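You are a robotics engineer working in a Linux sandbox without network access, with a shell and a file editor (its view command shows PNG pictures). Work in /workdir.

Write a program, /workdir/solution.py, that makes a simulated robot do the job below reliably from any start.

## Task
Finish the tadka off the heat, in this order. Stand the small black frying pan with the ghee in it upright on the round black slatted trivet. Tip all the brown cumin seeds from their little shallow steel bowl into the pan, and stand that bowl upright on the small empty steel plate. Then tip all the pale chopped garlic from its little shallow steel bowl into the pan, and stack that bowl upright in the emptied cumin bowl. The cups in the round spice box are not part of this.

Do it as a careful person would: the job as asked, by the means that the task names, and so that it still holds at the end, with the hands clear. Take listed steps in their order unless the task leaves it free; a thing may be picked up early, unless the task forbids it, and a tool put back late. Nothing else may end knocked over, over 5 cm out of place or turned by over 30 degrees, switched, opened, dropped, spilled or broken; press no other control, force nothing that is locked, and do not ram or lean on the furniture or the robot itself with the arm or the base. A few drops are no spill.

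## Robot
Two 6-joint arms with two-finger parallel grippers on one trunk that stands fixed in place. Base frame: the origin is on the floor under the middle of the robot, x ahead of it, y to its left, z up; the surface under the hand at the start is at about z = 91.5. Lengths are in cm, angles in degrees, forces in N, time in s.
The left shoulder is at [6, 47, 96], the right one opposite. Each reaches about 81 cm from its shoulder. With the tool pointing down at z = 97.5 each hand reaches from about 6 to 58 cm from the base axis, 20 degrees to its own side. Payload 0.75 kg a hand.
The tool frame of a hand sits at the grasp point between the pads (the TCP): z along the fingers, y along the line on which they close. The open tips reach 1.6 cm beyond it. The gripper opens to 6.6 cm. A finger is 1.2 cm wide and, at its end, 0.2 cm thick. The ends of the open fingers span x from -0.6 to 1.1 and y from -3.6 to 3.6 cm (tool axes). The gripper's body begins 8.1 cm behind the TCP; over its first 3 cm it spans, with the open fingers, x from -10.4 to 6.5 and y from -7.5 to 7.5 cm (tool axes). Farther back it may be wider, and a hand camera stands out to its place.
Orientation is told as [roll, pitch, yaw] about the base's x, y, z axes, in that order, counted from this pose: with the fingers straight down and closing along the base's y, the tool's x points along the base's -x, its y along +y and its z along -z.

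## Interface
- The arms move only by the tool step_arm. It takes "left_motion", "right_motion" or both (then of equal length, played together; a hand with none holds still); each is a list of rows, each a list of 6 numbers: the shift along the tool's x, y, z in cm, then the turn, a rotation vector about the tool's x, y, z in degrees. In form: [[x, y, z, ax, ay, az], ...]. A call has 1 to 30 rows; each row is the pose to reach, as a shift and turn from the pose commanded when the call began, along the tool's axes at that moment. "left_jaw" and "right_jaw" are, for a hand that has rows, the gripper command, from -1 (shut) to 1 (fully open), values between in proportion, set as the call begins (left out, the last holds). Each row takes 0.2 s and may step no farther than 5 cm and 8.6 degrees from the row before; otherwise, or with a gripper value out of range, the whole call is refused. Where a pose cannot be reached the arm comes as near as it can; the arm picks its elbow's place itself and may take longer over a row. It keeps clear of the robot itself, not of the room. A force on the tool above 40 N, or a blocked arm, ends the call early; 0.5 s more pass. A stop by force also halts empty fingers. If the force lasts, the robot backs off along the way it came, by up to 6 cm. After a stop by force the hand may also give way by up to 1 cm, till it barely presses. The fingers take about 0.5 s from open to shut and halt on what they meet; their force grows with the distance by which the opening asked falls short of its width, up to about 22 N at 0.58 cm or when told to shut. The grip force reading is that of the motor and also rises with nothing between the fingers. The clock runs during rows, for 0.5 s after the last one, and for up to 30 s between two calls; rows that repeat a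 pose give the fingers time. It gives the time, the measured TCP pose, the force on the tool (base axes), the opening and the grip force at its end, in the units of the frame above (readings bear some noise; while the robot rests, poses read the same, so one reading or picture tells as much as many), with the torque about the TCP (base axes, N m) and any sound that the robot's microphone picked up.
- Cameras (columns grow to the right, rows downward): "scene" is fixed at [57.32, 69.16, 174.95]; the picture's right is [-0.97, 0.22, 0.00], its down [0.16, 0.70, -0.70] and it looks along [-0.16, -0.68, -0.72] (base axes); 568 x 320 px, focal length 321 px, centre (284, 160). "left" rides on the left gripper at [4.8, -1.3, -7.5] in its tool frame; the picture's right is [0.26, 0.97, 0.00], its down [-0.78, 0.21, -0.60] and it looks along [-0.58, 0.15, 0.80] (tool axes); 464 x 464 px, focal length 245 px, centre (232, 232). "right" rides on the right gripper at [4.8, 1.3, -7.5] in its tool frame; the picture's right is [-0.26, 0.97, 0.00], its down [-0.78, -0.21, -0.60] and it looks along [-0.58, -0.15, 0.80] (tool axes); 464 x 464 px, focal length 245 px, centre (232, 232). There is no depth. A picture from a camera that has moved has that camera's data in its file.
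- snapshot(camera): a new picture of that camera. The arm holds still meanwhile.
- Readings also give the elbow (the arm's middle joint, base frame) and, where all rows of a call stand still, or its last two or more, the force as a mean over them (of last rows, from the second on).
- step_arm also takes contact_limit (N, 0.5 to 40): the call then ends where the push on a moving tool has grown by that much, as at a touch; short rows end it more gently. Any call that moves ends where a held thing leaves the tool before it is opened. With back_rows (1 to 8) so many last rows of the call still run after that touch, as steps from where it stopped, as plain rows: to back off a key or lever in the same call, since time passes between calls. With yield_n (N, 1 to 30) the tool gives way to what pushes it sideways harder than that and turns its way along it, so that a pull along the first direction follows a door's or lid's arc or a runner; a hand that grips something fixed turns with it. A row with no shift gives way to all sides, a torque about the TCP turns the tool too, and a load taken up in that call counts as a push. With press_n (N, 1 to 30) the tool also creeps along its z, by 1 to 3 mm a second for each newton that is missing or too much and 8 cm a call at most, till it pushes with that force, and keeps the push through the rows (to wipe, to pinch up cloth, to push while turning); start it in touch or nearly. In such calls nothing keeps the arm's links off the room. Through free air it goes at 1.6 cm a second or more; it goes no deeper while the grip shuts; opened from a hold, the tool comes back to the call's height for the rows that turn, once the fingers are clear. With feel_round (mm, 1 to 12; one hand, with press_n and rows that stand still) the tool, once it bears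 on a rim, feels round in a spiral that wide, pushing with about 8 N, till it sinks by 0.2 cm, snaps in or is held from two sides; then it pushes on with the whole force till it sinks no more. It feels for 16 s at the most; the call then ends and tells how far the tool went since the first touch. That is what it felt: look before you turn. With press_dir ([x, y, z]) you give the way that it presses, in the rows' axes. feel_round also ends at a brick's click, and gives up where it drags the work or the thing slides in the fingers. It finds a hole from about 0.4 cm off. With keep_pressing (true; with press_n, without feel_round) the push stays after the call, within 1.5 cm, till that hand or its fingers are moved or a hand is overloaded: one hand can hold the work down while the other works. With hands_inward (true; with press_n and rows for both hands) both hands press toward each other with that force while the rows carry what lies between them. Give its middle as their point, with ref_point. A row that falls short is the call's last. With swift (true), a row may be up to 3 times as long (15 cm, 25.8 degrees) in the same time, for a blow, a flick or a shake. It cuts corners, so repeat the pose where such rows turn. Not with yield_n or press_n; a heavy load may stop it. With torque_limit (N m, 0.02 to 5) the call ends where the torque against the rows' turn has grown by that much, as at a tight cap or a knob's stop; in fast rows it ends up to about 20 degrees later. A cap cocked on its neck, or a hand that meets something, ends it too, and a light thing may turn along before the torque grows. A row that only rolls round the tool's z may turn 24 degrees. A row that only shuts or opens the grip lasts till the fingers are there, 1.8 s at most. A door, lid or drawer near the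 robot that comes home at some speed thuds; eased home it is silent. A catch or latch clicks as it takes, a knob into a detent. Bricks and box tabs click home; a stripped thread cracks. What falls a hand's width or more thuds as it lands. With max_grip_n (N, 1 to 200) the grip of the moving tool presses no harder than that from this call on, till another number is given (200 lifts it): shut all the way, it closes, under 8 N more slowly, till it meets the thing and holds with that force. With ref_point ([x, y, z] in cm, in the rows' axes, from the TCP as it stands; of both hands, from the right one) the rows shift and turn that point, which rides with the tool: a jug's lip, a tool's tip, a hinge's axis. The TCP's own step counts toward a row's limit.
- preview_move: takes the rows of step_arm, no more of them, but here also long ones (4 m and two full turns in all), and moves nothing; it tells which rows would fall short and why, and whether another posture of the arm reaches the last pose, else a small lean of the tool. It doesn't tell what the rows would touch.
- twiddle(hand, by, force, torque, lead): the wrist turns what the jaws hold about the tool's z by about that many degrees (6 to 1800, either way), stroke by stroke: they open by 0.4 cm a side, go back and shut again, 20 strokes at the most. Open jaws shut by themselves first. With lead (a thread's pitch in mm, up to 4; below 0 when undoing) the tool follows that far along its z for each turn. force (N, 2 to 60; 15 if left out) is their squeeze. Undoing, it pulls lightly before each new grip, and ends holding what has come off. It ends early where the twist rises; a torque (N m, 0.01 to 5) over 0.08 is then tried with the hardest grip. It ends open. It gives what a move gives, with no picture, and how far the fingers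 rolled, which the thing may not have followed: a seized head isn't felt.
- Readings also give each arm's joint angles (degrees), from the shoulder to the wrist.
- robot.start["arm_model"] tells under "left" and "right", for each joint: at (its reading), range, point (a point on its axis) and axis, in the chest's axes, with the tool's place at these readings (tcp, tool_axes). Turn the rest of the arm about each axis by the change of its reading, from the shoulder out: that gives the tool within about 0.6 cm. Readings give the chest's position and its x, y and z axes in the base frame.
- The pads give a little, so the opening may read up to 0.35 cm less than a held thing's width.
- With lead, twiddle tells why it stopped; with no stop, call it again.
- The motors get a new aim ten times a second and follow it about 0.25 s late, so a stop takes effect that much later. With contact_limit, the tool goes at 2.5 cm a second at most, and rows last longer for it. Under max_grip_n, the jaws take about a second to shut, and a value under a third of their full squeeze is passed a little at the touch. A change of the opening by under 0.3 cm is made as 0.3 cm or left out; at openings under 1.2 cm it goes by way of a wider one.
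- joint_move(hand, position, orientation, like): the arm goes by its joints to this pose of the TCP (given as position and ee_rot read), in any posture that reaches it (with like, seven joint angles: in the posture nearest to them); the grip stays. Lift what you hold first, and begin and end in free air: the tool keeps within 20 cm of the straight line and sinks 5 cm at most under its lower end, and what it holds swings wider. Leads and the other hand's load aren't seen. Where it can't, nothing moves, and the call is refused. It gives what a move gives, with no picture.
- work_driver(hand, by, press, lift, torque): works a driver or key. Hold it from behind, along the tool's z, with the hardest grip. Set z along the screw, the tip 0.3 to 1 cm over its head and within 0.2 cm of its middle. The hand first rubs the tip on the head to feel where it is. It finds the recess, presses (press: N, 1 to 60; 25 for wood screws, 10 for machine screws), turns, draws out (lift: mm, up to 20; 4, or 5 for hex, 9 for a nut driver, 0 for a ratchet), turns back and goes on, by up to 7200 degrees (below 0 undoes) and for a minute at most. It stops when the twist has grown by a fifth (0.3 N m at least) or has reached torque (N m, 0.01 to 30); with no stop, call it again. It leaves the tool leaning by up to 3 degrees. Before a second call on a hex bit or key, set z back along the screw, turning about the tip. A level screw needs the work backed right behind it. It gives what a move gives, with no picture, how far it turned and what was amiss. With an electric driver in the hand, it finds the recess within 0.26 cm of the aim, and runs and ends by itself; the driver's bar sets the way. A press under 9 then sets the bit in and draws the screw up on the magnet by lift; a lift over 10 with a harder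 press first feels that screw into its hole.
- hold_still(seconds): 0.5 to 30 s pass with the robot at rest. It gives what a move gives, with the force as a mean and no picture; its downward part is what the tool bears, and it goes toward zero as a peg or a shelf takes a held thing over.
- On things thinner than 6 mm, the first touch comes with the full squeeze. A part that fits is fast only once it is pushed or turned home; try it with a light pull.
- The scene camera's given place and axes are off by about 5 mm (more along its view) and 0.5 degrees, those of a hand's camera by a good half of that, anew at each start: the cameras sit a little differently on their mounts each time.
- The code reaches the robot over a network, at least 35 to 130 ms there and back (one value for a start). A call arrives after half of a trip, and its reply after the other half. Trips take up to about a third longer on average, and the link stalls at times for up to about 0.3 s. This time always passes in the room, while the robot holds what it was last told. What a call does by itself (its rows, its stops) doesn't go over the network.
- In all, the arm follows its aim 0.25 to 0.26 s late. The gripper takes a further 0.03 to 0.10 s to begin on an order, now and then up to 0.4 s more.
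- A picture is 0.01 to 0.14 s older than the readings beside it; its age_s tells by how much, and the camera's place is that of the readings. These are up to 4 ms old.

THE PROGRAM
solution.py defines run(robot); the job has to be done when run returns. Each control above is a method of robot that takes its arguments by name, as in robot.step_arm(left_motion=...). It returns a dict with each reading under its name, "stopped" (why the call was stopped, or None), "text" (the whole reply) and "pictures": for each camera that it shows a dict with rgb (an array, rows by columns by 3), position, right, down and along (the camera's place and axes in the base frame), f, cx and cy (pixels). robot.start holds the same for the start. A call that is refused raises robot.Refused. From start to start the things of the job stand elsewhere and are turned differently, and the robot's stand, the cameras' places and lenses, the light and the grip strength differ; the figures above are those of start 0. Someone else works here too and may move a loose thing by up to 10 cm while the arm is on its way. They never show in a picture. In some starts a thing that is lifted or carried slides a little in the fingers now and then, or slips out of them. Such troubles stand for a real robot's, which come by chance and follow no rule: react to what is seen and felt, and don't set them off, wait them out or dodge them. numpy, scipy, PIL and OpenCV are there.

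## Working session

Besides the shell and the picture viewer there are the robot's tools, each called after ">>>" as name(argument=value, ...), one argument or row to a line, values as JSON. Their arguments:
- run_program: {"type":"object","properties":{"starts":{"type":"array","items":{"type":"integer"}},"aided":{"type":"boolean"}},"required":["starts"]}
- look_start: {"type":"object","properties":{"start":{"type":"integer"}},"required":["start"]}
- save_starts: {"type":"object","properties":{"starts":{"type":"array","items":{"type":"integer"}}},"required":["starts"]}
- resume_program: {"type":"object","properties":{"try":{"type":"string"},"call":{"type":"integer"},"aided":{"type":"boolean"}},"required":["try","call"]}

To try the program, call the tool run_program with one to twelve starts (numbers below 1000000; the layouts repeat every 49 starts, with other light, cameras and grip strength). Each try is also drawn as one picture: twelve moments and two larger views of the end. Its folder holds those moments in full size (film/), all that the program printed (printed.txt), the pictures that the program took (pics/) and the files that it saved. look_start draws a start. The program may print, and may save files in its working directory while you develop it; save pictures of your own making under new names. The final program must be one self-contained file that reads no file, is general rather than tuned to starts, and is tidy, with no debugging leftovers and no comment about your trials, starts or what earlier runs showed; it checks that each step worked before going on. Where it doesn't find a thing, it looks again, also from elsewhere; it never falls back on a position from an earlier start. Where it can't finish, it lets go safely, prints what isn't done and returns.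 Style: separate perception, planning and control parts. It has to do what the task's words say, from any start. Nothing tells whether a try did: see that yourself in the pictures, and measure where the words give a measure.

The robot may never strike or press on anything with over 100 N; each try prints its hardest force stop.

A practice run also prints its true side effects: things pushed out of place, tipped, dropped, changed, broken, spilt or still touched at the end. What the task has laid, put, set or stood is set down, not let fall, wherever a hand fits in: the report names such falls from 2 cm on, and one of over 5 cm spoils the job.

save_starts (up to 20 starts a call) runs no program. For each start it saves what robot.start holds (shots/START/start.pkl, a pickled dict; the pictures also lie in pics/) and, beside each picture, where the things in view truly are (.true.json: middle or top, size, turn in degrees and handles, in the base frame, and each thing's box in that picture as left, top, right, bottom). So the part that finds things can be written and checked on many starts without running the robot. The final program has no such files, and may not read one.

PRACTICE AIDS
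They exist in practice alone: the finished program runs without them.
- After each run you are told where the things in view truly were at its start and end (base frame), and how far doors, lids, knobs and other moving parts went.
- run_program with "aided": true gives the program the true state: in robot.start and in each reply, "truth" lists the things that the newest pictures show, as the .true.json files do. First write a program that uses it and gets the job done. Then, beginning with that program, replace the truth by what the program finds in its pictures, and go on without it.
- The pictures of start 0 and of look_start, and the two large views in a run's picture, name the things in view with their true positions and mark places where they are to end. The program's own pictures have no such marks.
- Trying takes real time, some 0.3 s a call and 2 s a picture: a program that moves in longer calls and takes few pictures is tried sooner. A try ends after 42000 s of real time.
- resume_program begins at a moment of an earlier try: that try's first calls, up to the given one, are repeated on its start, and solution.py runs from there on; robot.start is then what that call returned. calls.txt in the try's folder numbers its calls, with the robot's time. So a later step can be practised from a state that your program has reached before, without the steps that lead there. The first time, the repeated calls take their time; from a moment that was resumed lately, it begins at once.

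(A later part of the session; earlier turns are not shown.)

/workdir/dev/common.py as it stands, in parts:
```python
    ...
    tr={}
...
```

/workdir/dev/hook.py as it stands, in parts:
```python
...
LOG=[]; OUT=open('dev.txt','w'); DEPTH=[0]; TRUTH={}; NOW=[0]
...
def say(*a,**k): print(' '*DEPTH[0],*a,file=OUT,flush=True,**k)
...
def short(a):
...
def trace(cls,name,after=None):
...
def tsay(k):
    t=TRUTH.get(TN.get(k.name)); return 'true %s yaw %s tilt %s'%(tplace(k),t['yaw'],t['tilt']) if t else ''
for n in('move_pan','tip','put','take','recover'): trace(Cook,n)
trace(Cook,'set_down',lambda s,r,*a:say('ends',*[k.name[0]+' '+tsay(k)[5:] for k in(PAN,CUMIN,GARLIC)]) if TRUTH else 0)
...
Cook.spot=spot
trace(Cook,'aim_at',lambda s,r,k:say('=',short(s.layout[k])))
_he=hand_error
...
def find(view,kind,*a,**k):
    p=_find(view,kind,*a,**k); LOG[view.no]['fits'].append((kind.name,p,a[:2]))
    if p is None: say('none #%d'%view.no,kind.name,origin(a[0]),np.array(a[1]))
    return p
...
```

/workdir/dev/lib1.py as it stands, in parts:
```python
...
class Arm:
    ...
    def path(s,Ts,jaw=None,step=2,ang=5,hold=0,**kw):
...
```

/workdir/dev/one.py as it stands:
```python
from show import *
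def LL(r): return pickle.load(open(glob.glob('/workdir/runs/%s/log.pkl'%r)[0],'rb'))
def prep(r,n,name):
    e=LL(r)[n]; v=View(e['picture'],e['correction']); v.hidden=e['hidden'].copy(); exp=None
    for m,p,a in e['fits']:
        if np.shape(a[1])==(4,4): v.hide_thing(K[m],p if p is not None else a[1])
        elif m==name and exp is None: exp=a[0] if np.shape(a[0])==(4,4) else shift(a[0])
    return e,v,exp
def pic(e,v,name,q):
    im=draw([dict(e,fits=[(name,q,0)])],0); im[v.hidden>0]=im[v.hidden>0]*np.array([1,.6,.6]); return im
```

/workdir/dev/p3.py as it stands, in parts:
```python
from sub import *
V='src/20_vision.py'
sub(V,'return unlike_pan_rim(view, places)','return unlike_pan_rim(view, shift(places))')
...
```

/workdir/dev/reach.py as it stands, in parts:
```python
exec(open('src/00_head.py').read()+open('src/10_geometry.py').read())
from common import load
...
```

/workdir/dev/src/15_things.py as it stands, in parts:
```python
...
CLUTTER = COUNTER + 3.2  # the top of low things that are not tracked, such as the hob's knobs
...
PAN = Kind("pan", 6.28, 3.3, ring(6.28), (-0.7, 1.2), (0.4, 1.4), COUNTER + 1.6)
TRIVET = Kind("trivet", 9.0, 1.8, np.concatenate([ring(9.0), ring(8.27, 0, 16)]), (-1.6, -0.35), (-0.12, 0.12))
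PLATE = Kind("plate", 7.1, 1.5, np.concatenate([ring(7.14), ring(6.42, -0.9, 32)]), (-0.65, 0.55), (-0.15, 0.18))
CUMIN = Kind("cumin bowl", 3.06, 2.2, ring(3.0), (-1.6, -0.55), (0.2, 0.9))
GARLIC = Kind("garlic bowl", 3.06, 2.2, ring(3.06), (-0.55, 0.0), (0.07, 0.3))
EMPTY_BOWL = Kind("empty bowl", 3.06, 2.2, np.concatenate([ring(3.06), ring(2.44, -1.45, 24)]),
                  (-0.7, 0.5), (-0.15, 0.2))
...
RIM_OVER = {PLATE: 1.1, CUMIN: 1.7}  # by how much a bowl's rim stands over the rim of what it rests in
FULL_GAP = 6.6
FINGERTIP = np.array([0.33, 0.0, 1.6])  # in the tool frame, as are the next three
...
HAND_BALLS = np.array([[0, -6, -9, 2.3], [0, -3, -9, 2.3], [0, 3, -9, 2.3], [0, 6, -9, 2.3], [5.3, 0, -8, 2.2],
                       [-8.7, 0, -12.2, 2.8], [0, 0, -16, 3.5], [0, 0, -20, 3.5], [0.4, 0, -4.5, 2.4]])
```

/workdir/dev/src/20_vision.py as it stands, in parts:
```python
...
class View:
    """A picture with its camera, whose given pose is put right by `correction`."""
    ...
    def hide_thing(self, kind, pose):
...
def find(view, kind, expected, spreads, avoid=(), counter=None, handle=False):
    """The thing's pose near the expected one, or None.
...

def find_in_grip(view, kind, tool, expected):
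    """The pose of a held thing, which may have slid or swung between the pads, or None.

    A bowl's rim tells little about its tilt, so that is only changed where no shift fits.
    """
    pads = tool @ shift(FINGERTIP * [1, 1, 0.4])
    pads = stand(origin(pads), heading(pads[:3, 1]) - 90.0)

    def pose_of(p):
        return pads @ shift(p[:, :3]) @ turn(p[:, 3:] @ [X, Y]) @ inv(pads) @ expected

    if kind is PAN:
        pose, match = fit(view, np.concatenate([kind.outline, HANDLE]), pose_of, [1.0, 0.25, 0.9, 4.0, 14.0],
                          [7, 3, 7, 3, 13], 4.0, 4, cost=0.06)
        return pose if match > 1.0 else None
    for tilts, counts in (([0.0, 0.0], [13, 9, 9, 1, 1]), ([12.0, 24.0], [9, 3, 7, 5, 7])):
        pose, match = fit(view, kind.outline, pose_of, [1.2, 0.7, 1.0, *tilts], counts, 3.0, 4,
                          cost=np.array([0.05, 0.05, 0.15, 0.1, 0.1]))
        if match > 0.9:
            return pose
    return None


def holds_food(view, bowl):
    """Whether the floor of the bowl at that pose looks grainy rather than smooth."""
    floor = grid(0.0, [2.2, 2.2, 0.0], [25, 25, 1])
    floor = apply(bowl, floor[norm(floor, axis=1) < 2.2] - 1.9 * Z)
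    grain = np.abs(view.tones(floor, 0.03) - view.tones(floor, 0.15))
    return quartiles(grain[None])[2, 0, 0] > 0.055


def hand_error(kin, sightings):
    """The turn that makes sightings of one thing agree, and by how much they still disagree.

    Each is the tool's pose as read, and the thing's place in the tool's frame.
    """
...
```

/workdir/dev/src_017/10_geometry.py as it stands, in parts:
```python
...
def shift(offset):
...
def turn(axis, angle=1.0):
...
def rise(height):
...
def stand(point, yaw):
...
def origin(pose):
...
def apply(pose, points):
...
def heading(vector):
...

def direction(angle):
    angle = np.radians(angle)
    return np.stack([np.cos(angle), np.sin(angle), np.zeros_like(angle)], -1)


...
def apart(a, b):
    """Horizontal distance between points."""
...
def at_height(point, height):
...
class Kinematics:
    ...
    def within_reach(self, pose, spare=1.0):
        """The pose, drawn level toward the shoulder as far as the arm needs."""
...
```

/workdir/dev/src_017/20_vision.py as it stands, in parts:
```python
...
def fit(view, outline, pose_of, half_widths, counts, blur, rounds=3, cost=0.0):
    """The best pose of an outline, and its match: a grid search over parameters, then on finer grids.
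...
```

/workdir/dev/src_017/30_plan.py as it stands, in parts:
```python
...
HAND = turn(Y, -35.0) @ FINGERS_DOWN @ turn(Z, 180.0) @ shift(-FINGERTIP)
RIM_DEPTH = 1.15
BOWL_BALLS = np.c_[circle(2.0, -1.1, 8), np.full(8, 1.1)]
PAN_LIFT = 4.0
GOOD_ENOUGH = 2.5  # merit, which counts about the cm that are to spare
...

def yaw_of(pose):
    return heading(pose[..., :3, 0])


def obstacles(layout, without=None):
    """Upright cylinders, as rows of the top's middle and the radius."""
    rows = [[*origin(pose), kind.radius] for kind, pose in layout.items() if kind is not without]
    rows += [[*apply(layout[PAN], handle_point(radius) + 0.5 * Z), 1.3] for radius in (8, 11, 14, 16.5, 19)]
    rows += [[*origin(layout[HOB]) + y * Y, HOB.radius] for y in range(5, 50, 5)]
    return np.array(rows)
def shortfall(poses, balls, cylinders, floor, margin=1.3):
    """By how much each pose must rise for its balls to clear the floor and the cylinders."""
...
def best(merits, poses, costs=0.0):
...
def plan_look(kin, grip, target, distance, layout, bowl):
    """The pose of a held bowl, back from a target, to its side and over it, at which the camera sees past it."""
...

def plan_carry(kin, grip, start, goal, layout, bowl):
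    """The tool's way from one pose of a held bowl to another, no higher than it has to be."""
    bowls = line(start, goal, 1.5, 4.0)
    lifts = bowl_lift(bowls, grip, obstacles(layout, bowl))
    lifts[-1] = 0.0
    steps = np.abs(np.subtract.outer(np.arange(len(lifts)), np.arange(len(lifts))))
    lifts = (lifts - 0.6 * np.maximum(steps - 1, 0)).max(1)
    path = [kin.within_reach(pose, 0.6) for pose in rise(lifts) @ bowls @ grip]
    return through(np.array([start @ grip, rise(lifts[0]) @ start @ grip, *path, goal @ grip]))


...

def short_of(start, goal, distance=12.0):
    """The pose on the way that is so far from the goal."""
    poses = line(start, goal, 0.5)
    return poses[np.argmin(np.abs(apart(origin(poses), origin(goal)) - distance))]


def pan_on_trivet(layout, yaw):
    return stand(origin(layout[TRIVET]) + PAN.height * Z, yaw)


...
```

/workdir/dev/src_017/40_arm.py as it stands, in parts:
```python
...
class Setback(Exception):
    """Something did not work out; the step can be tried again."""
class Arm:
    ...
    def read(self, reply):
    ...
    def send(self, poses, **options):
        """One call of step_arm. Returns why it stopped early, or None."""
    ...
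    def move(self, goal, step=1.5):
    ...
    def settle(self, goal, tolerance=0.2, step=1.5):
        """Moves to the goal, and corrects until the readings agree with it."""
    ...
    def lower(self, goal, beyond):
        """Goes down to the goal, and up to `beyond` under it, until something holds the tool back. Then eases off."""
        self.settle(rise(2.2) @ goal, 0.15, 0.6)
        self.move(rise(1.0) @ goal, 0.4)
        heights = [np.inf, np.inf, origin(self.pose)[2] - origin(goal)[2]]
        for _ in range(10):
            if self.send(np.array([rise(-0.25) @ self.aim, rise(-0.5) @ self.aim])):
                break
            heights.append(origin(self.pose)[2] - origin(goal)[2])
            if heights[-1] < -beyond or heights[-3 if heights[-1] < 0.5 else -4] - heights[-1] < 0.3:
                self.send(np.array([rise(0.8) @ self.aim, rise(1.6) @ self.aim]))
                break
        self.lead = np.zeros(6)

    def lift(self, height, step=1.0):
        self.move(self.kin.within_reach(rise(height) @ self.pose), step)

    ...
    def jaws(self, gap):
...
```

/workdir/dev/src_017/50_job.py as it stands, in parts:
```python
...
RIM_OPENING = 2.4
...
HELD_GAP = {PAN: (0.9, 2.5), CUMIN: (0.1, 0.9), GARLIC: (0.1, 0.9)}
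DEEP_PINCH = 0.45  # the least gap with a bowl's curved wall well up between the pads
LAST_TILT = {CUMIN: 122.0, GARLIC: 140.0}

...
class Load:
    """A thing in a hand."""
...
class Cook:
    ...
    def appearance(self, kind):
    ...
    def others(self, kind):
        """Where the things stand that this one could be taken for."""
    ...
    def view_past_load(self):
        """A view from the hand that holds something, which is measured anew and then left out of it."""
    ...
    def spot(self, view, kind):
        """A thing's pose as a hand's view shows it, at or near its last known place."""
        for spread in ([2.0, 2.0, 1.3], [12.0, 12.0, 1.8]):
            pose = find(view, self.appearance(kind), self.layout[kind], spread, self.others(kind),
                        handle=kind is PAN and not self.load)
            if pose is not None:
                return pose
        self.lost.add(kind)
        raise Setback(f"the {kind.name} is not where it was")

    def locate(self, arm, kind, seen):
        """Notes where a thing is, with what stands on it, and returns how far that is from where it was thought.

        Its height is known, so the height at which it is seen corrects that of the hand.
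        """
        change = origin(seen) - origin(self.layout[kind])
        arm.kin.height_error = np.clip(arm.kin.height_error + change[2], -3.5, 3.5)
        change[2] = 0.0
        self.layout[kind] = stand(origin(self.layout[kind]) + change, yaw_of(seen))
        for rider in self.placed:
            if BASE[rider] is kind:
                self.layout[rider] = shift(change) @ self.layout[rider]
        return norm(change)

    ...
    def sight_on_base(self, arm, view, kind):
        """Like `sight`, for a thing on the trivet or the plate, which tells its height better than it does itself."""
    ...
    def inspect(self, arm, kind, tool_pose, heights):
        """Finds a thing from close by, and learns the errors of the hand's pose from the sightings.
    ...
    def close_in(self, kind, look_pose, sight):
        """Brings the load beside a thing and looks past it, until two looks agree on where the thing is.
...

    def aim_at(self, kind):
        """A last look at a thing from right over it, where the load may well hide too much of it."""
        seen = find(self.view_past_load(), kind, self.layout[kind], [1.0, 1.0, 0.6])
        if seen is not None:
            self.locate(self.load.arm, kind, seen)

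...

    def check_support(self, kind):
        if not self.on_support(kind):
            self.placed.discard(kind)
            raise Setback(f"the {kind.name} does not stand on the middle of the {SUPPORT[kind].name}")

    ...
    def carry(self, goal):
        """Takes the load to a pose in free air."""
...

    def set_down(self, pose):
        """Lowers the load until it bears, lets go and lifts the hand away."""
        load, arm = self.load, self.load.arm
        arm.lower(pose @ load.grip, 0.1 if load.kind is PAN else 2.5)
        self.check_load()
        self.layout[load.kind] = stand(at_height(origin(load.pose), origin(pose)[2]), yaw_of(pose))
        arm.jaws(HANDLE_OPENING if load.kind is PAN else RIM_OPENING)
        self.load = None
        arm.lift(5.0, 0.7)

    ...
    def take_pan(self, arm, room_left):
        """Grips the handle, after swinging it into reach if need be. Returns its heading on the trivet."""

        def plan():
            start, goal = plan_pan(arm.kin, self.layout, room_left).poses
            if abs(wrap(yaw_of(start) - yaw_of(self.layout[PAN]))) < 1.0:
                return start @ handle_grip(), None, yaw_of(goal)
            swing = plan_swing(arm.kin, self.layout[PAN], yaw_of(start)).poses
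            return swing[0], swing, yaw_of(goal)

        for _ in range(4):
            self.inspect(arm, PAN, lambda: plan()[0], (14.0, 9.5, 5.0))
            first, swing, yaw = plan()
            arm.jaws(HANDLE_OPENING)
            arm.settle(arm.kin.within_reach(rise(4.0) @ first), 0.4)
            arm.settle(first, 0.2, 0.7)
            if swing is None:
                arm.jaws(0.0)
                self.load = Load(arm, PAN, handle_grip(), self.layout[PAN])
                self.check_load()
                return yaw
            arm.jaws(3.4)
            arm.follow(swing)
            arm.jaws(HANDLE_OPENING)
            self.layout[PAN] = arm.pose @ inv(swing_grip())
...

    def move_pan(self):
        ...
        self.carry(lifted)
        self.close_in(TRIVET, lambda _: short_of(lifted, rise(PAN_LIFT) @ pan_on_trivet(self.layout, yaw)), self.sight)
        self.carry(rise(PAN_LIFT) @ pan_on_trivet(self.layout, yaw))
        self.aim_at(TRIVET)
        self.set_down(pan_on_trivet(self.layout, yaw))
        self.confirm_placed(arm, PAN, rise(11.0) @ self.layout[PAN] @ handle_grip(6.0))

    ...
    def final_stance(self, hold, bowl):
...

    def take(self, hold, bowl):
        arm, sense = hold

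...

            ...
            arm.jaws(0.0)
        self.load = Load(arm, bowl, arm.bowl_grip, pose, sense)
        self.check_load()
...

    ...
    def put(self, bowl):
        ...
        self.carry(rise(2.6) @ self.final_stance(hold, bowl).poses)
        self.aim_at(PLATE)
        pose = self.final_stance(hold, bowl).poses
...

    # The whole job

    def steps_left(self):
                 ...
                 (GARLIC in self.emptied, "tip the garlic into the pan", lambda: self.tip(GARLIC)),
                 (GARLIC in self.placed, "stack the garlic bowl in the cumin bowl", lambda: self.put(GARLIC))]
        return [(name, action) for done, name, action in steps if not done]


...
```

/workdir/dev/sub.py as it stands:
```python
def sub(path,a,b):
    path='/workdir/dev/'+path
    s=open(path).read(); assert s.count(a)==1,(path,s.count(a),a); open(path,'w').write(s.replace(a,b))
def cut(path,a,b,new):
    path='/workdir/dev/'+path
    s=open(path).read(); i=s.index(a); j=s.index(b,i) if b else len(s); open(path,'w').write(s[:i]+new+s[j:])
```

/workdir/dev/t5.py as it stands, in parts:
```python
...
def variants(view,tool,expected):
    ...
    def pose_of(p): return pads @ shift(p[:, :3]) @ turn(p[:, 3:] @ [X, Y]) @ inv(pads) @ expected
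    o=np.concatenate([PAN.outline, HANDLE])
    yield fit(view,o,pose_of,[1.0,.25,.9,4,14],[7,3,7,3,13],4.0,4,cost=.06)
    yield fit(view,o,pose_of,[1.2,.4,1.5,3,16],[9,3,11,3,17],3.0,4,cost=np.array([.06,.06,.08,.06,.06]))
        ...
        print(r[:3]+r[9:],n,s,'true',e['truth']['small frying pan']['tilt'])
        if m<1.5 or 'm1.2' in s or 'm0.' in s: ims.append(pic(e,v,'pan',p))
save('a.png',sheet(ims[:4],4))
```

View /workdir/dev/a.png

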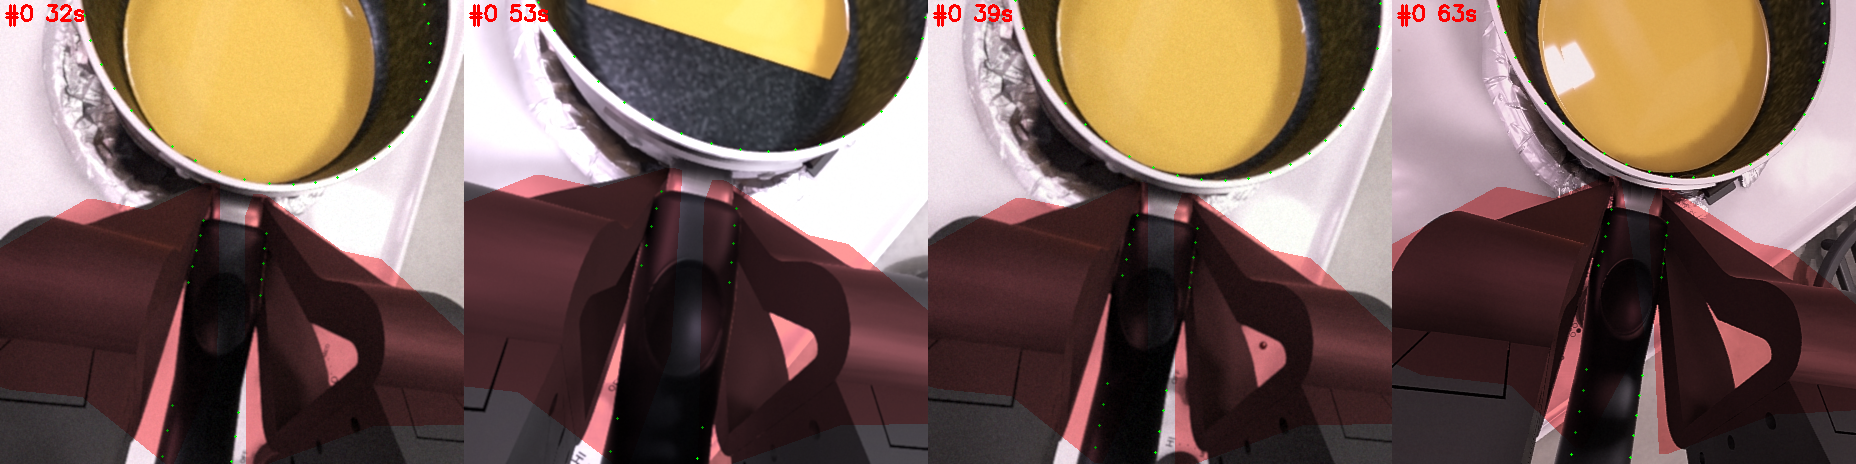

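```bash
cd /workdir/dev; python - <<'E'
s=open('t5.py').read()
a=s.index("    yield fit(view,o,pose_of,[1.0"); b=s.index("ims=[]")
s=s[:a]+'''    yield max((fit(view,PAN.outline,lambda p:pose_of(p+[0,0,0,0,d]),[.9,.3,1.5,2,2],[9,5,13,3,3],3.0,3,cost=np.array([.05,.05,.1,.05,0])) for d in (-16,-12,-8,-4,0,4,8,12,16)),key=lambda f:f[1])
'''+s[b:]
s=s.replace("if m<1.5 or 'm1.2' in s or 'm0.' in s","if m<1.55")
open('t5.py','w').write(s)
E
time python t5.py
```

```text
0121 9  | m1.60 r1.60 v0.00 [ 0.2 -0.2 -0.3] [1. 0.] t2 true 0
01216 13  | m1.67 r1.67 v0.00 [-0.1  0.1 -0.2] [ 2. -1.] t2 true 0
01219 15  | m1.76 r1.76 v0.00 [-0.2 -0.1  1. ] [-2. -8.] t9 true 8
0124 12  | m1.75 r1.75 v0.00 [-0.  -0.2  1.2] [-1. -6.] t7 true 6
0161 12  | m1.55 r1.55 v0.00 [ 0.  -0.1 -0.2] [0. 0.] t1 true 1
01619 12  | m1.65 r1.65 v0.00 [ 0.1 -0.  -0.7] [-2. -1.] t3 true 1
01619 21  | m1.77 r1.77 v0.00 [-0.3 -0.2  0.4] [ -1. -12.] t12 true 12
01623 10  | m1.73 r1.73 v0.00 [-0.1  0.1  0.4] [  1. -10.] t10 true 8
01626 16  | m1.74 r1.74 v0.00 [-0.3 -0.1  0.6] [  1. -10.] t10 true 9
01634 9  | m1.70 r1.70 v0.00 [ 0.2 -0.2  0. ] [ 1. -2.] t3 true 4
0164 12  | m1.70 r1.70 v0.00 [0.  0.  0.9] [-0. -8.] t8 true 6
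0171 9  | m1.67 r1.67 v0.00 [-0.3  0.  -0.1] [  0. -10.] t10 true 8
0171 21  | m1.63 r1.63 v0.00 [-0.1  0.2  0.2] [1. 1.] t2 true 0
01723 13  | m1.73 r1.73 v0.00 [-0.2  0.1  0.5] [-0. -9.] t10 true 9
01723 22  | m1.72 r1.72 v0.00 [-0.6  0.3  0.3] [ -1. -10.] t10 true 7
01726 13  | m1.74 r1.74 v0.00 [-0.2 -0.   0.8] [-0. -9.] t8 true 7
01726 22  | m1.75 r1.75 v0.00 [-0.3 -0.   0.7] [ 0. -9.] t9 true 7
01726 32  | m1.62 r1.62 v0.00 [-0.3  0.   0.4] [ -1. -12.] t12 true 12
01734 9  | m1.71 r1.71 v0.00 [ 0.4 -0.  -0.6] [ 2. -1.] t2 true 1
01734 18  | m1.68 r1.68 v0.00 [-0.4 -0.1  0.2] [  1. -12.] t12 true 11Traceback (most recent call last):
  File "/workdir/dev/t5.py", line 23, in <module>
    save('a.png',sheet(ims[:4],4))
                 ~~~~~^^^^^^^^^^^
  File "/workdir/dev/common.py", line 11, in sheet
    h=max(i.shape[0] for i in imgs); w=max(i.shape[1] for i in imgs)
ValueError: max() iterable argument is empty

real	0m19.196s
user	0m19.060s
sys	0m1.262s
```

```bash
cd /workdir/dev; cat > p4.py <<'E'
from sub import *
V='src/20_vision.py'
cut(V,'def find_in_grip(','def holds_food(','''def find_in_grip(view, kind, tool, expected):
    """The pose of a held thing, which may have slid or swung between the pads, or None.

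    A bowl's rim tells little about its tilt, so that is only changed where no shift fits.
    """
    pads = tool @ shift(FINGERTIP * [1, 1, 0.4])
    pads = stand(origin(pads), heading(pads[:3, 1]) - 90.0)

    def attempt(half_widths, counts, tilt_cost, swing=0.0):
        def pose_of(p):
            return pads @ shift(p[:, :3]) @ turn(p[:, 3:] @ [X, Y] + swing * Y) @ inv(pads) @ expected

        return fit(view, kind.outline, pose_of, half_widths, counts, 3.0, cost=np.r_[0.05, 0.05, 0.12, tilt_cost])

    if kind is PAN:
        attempts = [attempt([0.9, 0.3, 1.5, 2.0, 2.0], [9, 5, 13, 3, 3], [0.05, 0.0], swing)
                    for swing in range(-16, 17, 4)]
        pose, match = max(attempts, key=lambda pair: pair[1])
        return pose if match > 1.2 else None
    for tilts, counts in (([0.0, 0.0], [13, 9, 9, 1, 1]), ([12.0, 24.0], [9, 3, 7, 5, 7])):
        pose, match = attempt([1.2, 0.7, 1.0, *tilts], counts, [0.1, 0.1])
        if match > 0.9:
            return pose
    return None


def find_leaning(view, level):
    """The pose of a bowl that may lean where it rests, given its pose if level. The view has to be slanted."""
    pivot = rise(-0.5) @ level
    pose, match = fit(view, GARLIC.outline, lambda p: shift(p[:, :3]) @ pivot @ turn(p[:, 3:] @ [X, Y]) @ rise(0.5),
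                      [0.8, 0.8, 0.5, 30.0, 30.0], [9, 9, 5, 11, 11], 2.0, cost=0.05)
    return pose if match > 0.8 else level


''')
E
python p4.py; cat > t6.py <<'E'
from one import *
import os,re
ims=[]
for d in sorted(glob.glob('/workdir/runs/01[267]*')):
    r=os.path.basename(d); L=LL(r)
    for n,e in enumerate(L):
        f=[x for x in e['fits'] if x[0]=='pan' and np.shape(x[2][1])==(4,4)]; g=[x for x in e['fits'] if x[0]=='trivet']
        if not f or not g: continue
        exp=g[0][2][0]; exp=exp if np.shape(exp)==(4,4) else shift(exp)
        v=View(e['picture'],e['correction']); v.hidden=e['hidden'].copy(); p=find_in_grip(v,PAN,*f[0][2])
        if p is None: print(r,n,'no grip'); continue
        if apart(origin(p),origin(exp))>4: continue
        v.hide_thing(PAN,p)
        t=e['truth']; tp=np.array(t['small frying pan']['centre'])-6.65*direction(t['small frying pan']['yaw']); rel=np.array(t['trivet']['centre'])-tp+[0,0,.2]
        true=origin(p)+rel
        q=find(v,TRIVET,exp,[[2,2,1.3]]); sc=lambda q:v.match(TRIVET.outline,q[None])[0]
        s=''
        for off in ([5,0],[0,5],[-5,0],[0,-5],[6,6],[-6,-6]):
            u=find(v,TRIVET,shift([*off,0])@exp,[[2,2,1.3]]); w=find(v,TRIVET,shift([*off,0])@exp,[[2,2,1.3],[12,12,1.3]])
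            s+=' %s/%s'%('-' if u is None else 'X%.2f'%sc(u),'-' if w is None else '%.1f'%apart(origin(w),true))
        print(r[:3]+r[9:],n,'exp err',(origin(exp)-true).round(1),'fit err',None if q is None else ((origin(q)-true).round(1),round(sc(q),2)),s)
E
time python t6.py
```

```text
0121 10 exp err [-0.5  0.3  0.1] fit err (array([-0. , -0. ,  0.5]), np.float64(0.96))  -/0.0 -/0.0 -/0.0 -/0.0 -/0.0 -/0.0
01216 14 exp err [-0.1  0.3 -0.2] fit err (array([-0.1,  0.2, -0.1]), np.float64(1.01))  -/0.2 -/0.2 -/0.2 -/0.2 -/0.3 -/0.2
01219 16 exp err [ 0.1 -0.1 -0.2] fit err (array([ 0.9, -0.4,  0.1]), np.float64(0.67))  -/1.0 -/1.0 -/1.0 -/- -/1.0 -/1.0
0124 13 exp err [-0.5 -0.2 -1.6] fit err (array([ 0.1,  0.1, -1.3]), np.float64(0.88))  -/0.2 -/0.2 -/0.2 -/0.2 -/0.2 -/0.2
0161 13 exp err [0.  0.4 1.3] fit err (array([-0.1, -0. ,  1.3]), np.float64(1.01))  -/0.1 -/0.1 -/0.1 -/0.1 -/0.1 -/0.1
01619 13 exp err [ 0.4 -0.  -0.2] fit err None  -/- -/- -/- -/- -/- -/-
01619 22 exp err [ 0.4  0.5 -0.5] fit err (array([ 0.6, -0.3, -0. ]), np.float64(0.66))  -/0.7 -/0.7 -/- -/0.7 -/0.7 -/0.7
01623 11 exp err [ 0.2 -0.  -0.4] fit err (array([-0.1,  0.4, -0.4]), np.float64(0.95))  -/0.5 -/0.5 -/0.5 -/0.5 -/0.5 -/0.5
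01626 17 exp err [-0.1  0.6 -0.2] fit err (array([-0.2,  0.2, -0.2]), np.float64(1.05))  -/0.3 -/0.3 -/0.3 -/0.3 -/0.3 -/0.3
01634 10 exp err [-0.3  0.3  1.4] fit err (array([-0.1,  0.1,  1.3]), np.float64(1.04))  -/0.1 -/0.1 -/0.1 -/0.1 -/0.1 -/0.1
0164 13 exp err [-0.2  0.2  0.5] fit err (array([0. , 0.4, 0.5]), np.float64(0.81))  -/0.4 -/0.4 -/0.4 -/0.4 -/0.4 -/0.4
0171 25 exp err [-2.5  0.4  1. ] fit err (array([-1.1,  0.6,  0.6]), np.float64(0.93))  X0.85/0.6 -/0.9 -/1.2 -/0.8 -/0.9 -/0.9
01723 26 exp err [-1.7 -0.  -1.8] fit err (array([ 0.1,  1.1, -0.4]), np.float64(0.67))  -/1.1 -/1.1 -/0.5 -/- -/1.1 -/1.1
01726 35 exp err [-0.3 -0.3 -1.2] fit err (array([0.4, 0.2, 0.1]), np.float64(0.95))  -/0.4 -/0.4 -/0.4 -/0.4 -/0.4 -/0.4
01734 21 exp err [-0.7 -0.7 -1.2] fit err (array([ 0.2,  0.4, -0.3]), np.float64(1.12))  -/0.4 -/0.4 -/0.2 -/0.2 -/0.4 -/0.2
real	1m6.625s
user	1m7.553s
sys	0m2.020s
```

```bash
cd /workdir/dev; cat > p5.py <<'E'
from sub import *
V,P,A,J,G='src/20_vision.py','src/30_plan.py','src/40_arm.py','src/50_job.py','src/10_geometry.py'
cut(V,'def find_leaning(','def holds_food(','''def find_leaning(view, level):
    """The pose of a bowl that may lean, near this level pose or up to 2 cm under it, or None. Needs a slanted view."""
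    pivot = rise(-1.2) @ level
    pose, match = fit(view, GARLIC.outline, lambda p: shift(p[:, :3]) @ pivot @ turn(p[:, 3:] @ [X, Y]) @ rise(0.5),
                      [1.3, 1.3, 1.3, 28.0, 28.0], [11, 11, 8, 9, 9], 2.0, 4, cost=np.array([0.05, 0.05, 0, 0.1, 0.1]))
    return pose if match > 0.7 else None


''')
sub(P,'''def yaw_of(pose):
    return heading(pose[..., :3, 0])


''','')
sub(G,'''def direction(angle):''','''def yaw_of(pose):
    return heading(pose[..., :3, 0])


def lean_of(pose):
    return np.degrees(np.arccos(min(pose[2, 2], 1.0)))


def direction(angle):''')
sub(P,'RIM_DEPTH = 1.15','RIM_DEPTH = 1.05')
cut(P,'def short_of(','def pan_on_trivet(','')
sub(P,'def plan_carry(','''def plan_press(kin, layout):
    """The tool's pose at which its shut fingertips have pressed the high side of the stacked bowl's rim level."""
    high, turns = heading(-layout[GARLIC][:3, 2]), np.tile(np.arange(-40.0, 41.0, 10.0), 2)
    point = origin(layout[CUMIN]) + RIM_OVER[CUMIN] * Z + 2.9 * direction(high)
    poses = stand(point, high + turns + np.repeat([0.0, 180.0], 9)) @ HAND
    crowding = shortfall(poses, HAND_BALLS, obstacles(layout), CLUTTER)
    slack = kin.slack(np.stack([poses, rise(7.0) @ poses], 1))
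    return best(np.minimum(slack, GOOD_ENOUGH - 3.0 * np.maximum(crowding, 0.0)), poses, np.abs(turns) / 30)


def plan_carry(''')
cut(A,'        heights = [np.inf, np.inf,','    def lift(','''        self.lead, shortfalls = np.zeros(6), []
        for _ in range(10):
            height = origin(self.pose)[2] - origin(goal)[2]
            step = min(height + beyond, 0.5)
            if step < 0.1 or sum(shortfalls[-3:]) > 1.2 or (height < 0.5 and sum(shortfalls[-2:]) > 0.7):
                break
            if self.nudge(-step):
                return
            shortfalls.append(step - (height + origin(goal)[2] - origin(self.pose)[2]))
        self.nudge(np.clip(0.6 + sum(shortfalls[-3:]), 0.6, 1.6))

    def nudge(self, height):
        """Changes the height of the command alone. Returns why the arm stopped early, or None."""
        return self.send(rise([height / 2, height]) @ self.aim)

''')
sub(J,"DEEP_PINCH = 0.45  # the least gap with a bowl's curved wall well up between the pads\n","DEEP_PINCH = 0.38  # the least gap where the fingertips reach the curve of a bowl's wall\nBEYOND = {TRIVET: 0.35, CUMIN: 0.05}  # how far a thing may be pressed onto these before it swings in the grip\nMOST_LEAN = 13.0\n")
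cut(J,'        for spread in ([2.0, 2.0, 1.3]','    def locate(','''        pose = find(view, self.appearance(kind), self.layout[kind], [[2.5, 2.5, 3.2], [12.0, 12.0, 2.5]],
                    self.others(kind), handle=kind is PAN and not self.load)
        if pose is None:
            self.lost.add(kind)
            raise Setback(f"the {kind.name} is not where it was")
        return pose

''')
cut(J,'    def aim_at(','    def check_support(','''    def aim_at(self, kind, spreads):
        """Looks at a thing from right over it, where the load may hide too much. Tells whether it is in its place."""
        seen = find(self.view_past_load(), kind, self.layout[kind], spreads)
        return seen is not None and self.locate(self.load.arm, kind, seen) < 2.0

    def confirm_placed(self, arm, kind, tool_pose):
        """Looks whether a thing that has been set down stands where it belongs."""
        arm.jaws(FULL_GAP)
        arm.move(arm.kin.within_reach(tool_pose))
        self.sight_on_base(arm, arm.view(), kind)
        self.check_support(kind)
        self.placed.add(kind)

    def confirm_stacked(self, arm, yaw):
        """Looks from the side whether the garlic bowl rests in the cumin bowl, and how it leans there."""
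        self.placed.add(GARLIC)
        level = stand(origin(self.layout[CUMIN]) + RIM_OVER[CUMIN] * Z, yaw)
        arm.move(plan_look(arm.kin, arm.bowl_grip, level, 7.0, self.layout, GARLIC).poses @ arm.bowl_grip)
        arm.jaws(FULL_GAP)
        view = arm.view()
        plate = self.spot(view, PLATE)
        offset = origin(plate) - origin(self.layout[PLATE])
        self.locate(arm, PLATE, plate)
        seen = find_leaning(view, shift(offset) @ level)
        if seen is None or origin(seen)[2] - offset[2] < origin(level)[2] - RIM_OVER[CUMIN] / 2:
            self.placed.remove(GARLIC)
            self.lost.add(GARLIC)
            raise Setback("the garlic bowl does not rest in the cumin bowl")
        self.layout[GARLIC] = rise(-offset[2]) @ seen
        self.layout[CUMIN] = shift(at_height(apply(seen, -0.5 * Z), origin(self.layout[CUMIN])[2]))

''')
sub(J,'''    def set_down(self, pose):
        """Lowers the load until it bears, lets go and lifts the hand away."""
        load, arm = self.load, self.load.arm
        arm.lower(pose @ load.grip, 0.1 if load.kind is PAN else 2.5)''','''    def set_down(self, pose, support=None):
        """Lowers the load until it bears, lets go and lifts the hand away."""
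        load, arm = self.load, self.load.arm
        arm.lower(pose @ load.grip, 0.35 if load.kind is PAN else 0.05 if support is CUMIN else 2.5)''')
sub(J,'''BEYOND = {TRIVET: 0.35, CUMIN: 0.05}  # how far a thing may be pressed onto these before it swings in the grip\n''','')
cut(J,'        self.close_in(TRIVET,','        self.set_down(pan_on_trivet','''        for aside in (0.0, 4.5, -4.5, 0.0):
            self.carry(rise(PAN_LIFT) @ pan_on_trivet(self.layout, yaw) @ shift(aside * Y))
            if self.aim_at(TRIVET, [[2.0, 2.0, 1.3], [12.0, 12.0, 1.3]]):
                break
        else:
            raise Setback("the trivet does not show under the pan")
''')
cut(J,'        arm.jaws(0.0)\n        if 0.0 < arm.gap < DEEP_PINCH','        self.load = Load(arm, bowl','''        self.pinch(arm, shallow=bowl is GARLIC and self.final_stance(hold, bowl).merit > 0)
''')
sub(J,'    def take(self, hold, bowl):','''    def pinch(self, arm, shallow):
        """Shuts the fingers on a bowl's wall, and corrects their depth by the gap.

        A deep pinch holds better, but in stacking its outer fingertip would catch on the lower bowl.
        """
        arm.jaws(0.0)
        for _ in range(2 if shallow else 1):
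            if (arm.gap < DEEP_PINCH) != shallow:
                arm.jaws(RIM_OPENING)
                arm.settle(rise(0.25 if shallow else -0.3) @ arm.pose, 0.1, 0.2)
                arm.jaws(0.0)

    def take(self, hold, bowl):''')
cut(J,'        self.aim_at(PLATE)','    # The whole job','''        self.aim_at(PLATE, [[1.0, 1.0, 0.6]])
        pose = self.final_stance(hold, bowl).poses
        self.set_down(pose, support)
        if support is PLATE:
            self.confirm_placed(arm, bowl, rise(6.5) @ pose @ shift(-2.5 * X) @ arm.bowl_grip)
        else:
            self.confirm_stacked(arm, yaw_of(pose))

    def press_level(self):
        arm = max(self.arms, key=lambda a: plan_press(a.kin, self.layout).merit)
        self.inspect(arm, PLATE, lambda: plan_press(arm.kin, self.layout).poses, (14.0, 9.5, 5.0))
        plan = plan_press(arm.kin, self.layout)
        if plan.merit < -0.5:
            raise Setback("the high side of the garlic bowl is out of reach")
        arm.jaws(0.0)
        arm.lower(plan.poses, 0.0)
        arm.lift(5.0, 0.7)
        self.confirm_stacked(arm, heading(plan.poses[:3, 2]))

''')
sub(J,'''lambda: self.put(GARLIC))]''','''lambda: self.put(GARLIC)),
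                 (GARLIC not in self.placed or lean_of(self.layout[GARLIC]) < MOST_LEAN,
                  "set the stacked bowl level", self.press_level)]''')
sub('hook.py',"for n in('move_pan','tip','put','take','recover')","for n in('move_pan','tip','put','take','recover','press_level')")
sub('hook.py',"trace(Cook,'aim_at',lambda s,r,k:say('=',short(s.layout[k])))","""trace(Cook,'aim_at',lambda s,r,k,_:say('=',short(s.layout[k]),r))
_fl=find_leaning
def find_leaning(v,l):
    p=_fl(v,l); LOG[v.no]['fits'].append(('garlic bowl',p,(l,[0,0,0])))
    say('lean #%d'%v.no,None if p is None else '%.0f to %.0f off %s match %.2f'%(lean_of(p),heading(p[:3,2]),origin(p)-origin(l),v.match(GARLIC.outline,p[None])[0]),tsay(GARLIC)); return p""")
sub('hook.py',"np.array(a[1]))","np.array(a[1])[-1])")
E
python p5.py; python names.py; cat > t7.py <<'E'
from one import *
import os,re
for r,ns in (('012_start16',[44]),('012_start19',[54]),('012_start4',[50]),('016_start19',[56]),('016_start23',[31]),('016_start4',[49]),('017_start23',[49,50]),('017_start26',[72,73,77,81]),('017_start34',[56,57])):
    for n in ns:
        e,v,exp=prep(r,n,'empty bowl'); b=find(v,EMPTY_BOWL,exp,[[2.5,2.5,3.2],[12,12,2.5]])
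        t=time.time(); p=find_leaning(v,shift(origin(b)+[.3,-.2,1.7 if n<77 else 0])); ray=origin(b)-v.position
        print(r,n,'slant %.0f'%np.degrees(np.arctan2(norm(ray[:2]),-ray[2])),None if p is None else ('lean %.0f to %.0f'%(lean_of(p),heading(p[:3,2])),(origin(p)-origin(b)).round(1),round(v.match(GARLIC.outline,p[None])[0],2)),'%.1fs'%(time.time()-t))
E
python t7.py
```

```text
undefined set() | unused {'run', '__getattr__', 'd', '_', '__init__'} | bad attrs set()
012_start16 44 slant 26 ('lean 4 to 166', array([-0.1,  0.1, -0.1]), np.float64(1.14)) 1.0s
012_start19 54 slant 26 ('lean 5 to -149', array([ 0. ,  0.1, -0.2]), np.float64(0.91)) 1.0s
012_start4 50 slant 24 ('lean 2 to 135', array([-0. , -0. ,  0.3]), np.float64(0.98)) 0.7s
016_start19 56 slant 26 ('lean 2 to 79', array([0. , 0.1, 0. ]), np.float64(0.95)) 0.8s
016_start23 31 slant 25 ('lean 7 to 32', array([0. , 0. , 0.3]), np.float64(1.03)) 0.7s
016_start4 49 slant 24 ('lean 6 to -153', array([-0.2,  0.2, -0.1]), np.float64(0.95)) 0.7s
017_start23 49 slant 33 ('lean 5 to 29', array([0.1, 0.1, 0.1]), np.float64(1.18)) 0.8s
017_start23 50 slant 26 ('lean 7 to 17', array([0.1, 0.1, 0.3]), np.float64(1.05)) 0.7s
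017_start26 72 slant 29 ('lean 2 to -56', array([-0. ,  0. , -0.1]), np.float64(1.0)) 1.0s
017_start26 73 slant 25 ('lean 2 to -90', array([ 0. ,  0. , -0.1]), np.float64(1.07)) 0.7s
017_start26 77 slant 22 ('lean 2 to -124', array([0. , 0. , 0.2]), np.float64(1.27)) 1.0s
017_start26 81 slant 26 ('lean 1 to -72', array([0. , 0. , 0.2]), np.float64(1.32)) 0.7s
017_start34 56 slant 31 ('lean 3 to -108', array([-0. , -0. , -0.1]), np.float64(1.34)) 0.9s
017_start34 57 slant 26 ('lean 6 to -39', array([ 0.1, -0.1, -0. ]), np.float64(1.27)) 0.6s
```

```bash
cd /workdir; ls dev dev/src; wc -l dev/src/*; cat dev/build.sh dev/exp.sh
```

```text
dev:
a.png
b.png
build.sh
common.py
d2.py
d3.py
d4.py
d5.py
e1.py
e2.py
env.py
exp.sh
feat.py
feat2.py
fing.py
fingpose.py
hand.pkl
hook.py
hook0.py
kin.py
lag.py
lag2.py
lay.py
lib0.py
lib1.py
names.py
one.py
p1.py
p2.py
p3.py
p4.py
p5.py
pantest.py
prof.py
reach.py
reg.py
reg2.py
s2.py
scene.pkl
scenetest.py
sheet0.png
sheet1.png
sheet2.png
sheet3.png
show.py
sol_017.py
src
src_016
src_017
sub.py
t1.py
t2.py
t3.py
t4.py
t5.py
t6.py
t7.py
v1.py
v2.py
x1.py

dev/src:
00_head.py
10_geometry.py
15_things.py
20_vision.py
30_plan.py
40_arm.py
50_job.py
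   15 dev/src/00_head.py
  192 dev/src/10_geometry.py
   54 dev/src/15_things.py
  282 dev/src/20_vision.py
  195 dev/src/30_plan.py
  128 dev/src/40_arm.py
  529 dev/src/50_job.py
 1395 total
#!/bin/bash
# build.sh [clean]: solution.py from src (with the dev hook unless clean)
cd /workdir/dev; if [ "$1" = clean ]; then cat src/*.py > ../solution.py; else cat src/*.py hook.py > ../solution.py; fi; python -m py_compile ../solution.py && rm -rf ../__pycache__
#!/bin/bash
# exp.sh START FILE: an experiment for resume_program as solution.py
cd /workdir/dev; { cat src/*.py; python - <<P
from common import *
st=load($1)[0]; print('from numpy import array'); print('MODEL=',repr(st['arm_model'])); print('CHEST=',list(map(float,st['chest position'])))
P
cat <<'P'
OUT=open('dev.txt','w'); TRUTH={}
np.set_printoptions(precision=2,suppress=True,linewidth=200)
def say(*a): print(*a,file=OUT,flush=True)
class Spy:
    def __init__(s,r): s.r=r; s.start=dict(r.start,arm_model=MODEL,pictures={'left':0,'right':0}); s.start['chest position']=CHEST; s.Refused=r.Refused; s.note(r.start)
    def note(s,o): TRUTH.update({t['name']:t for t in o.get('truth',[])}); s.last=o; return o
    def __getattr__(s,n): return lambda *a,**k: s.note(getattr(s.r,n)(*a,**k))
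def mount_error(*a): return np.eye(4)
def T(n): t=TRUTH[n]; return np.array(t['centre']),t['tilt']
P
cat $2; } > ../solution.py; python -m py_compile ../solution.py; rm -rf ../__pycache__
```

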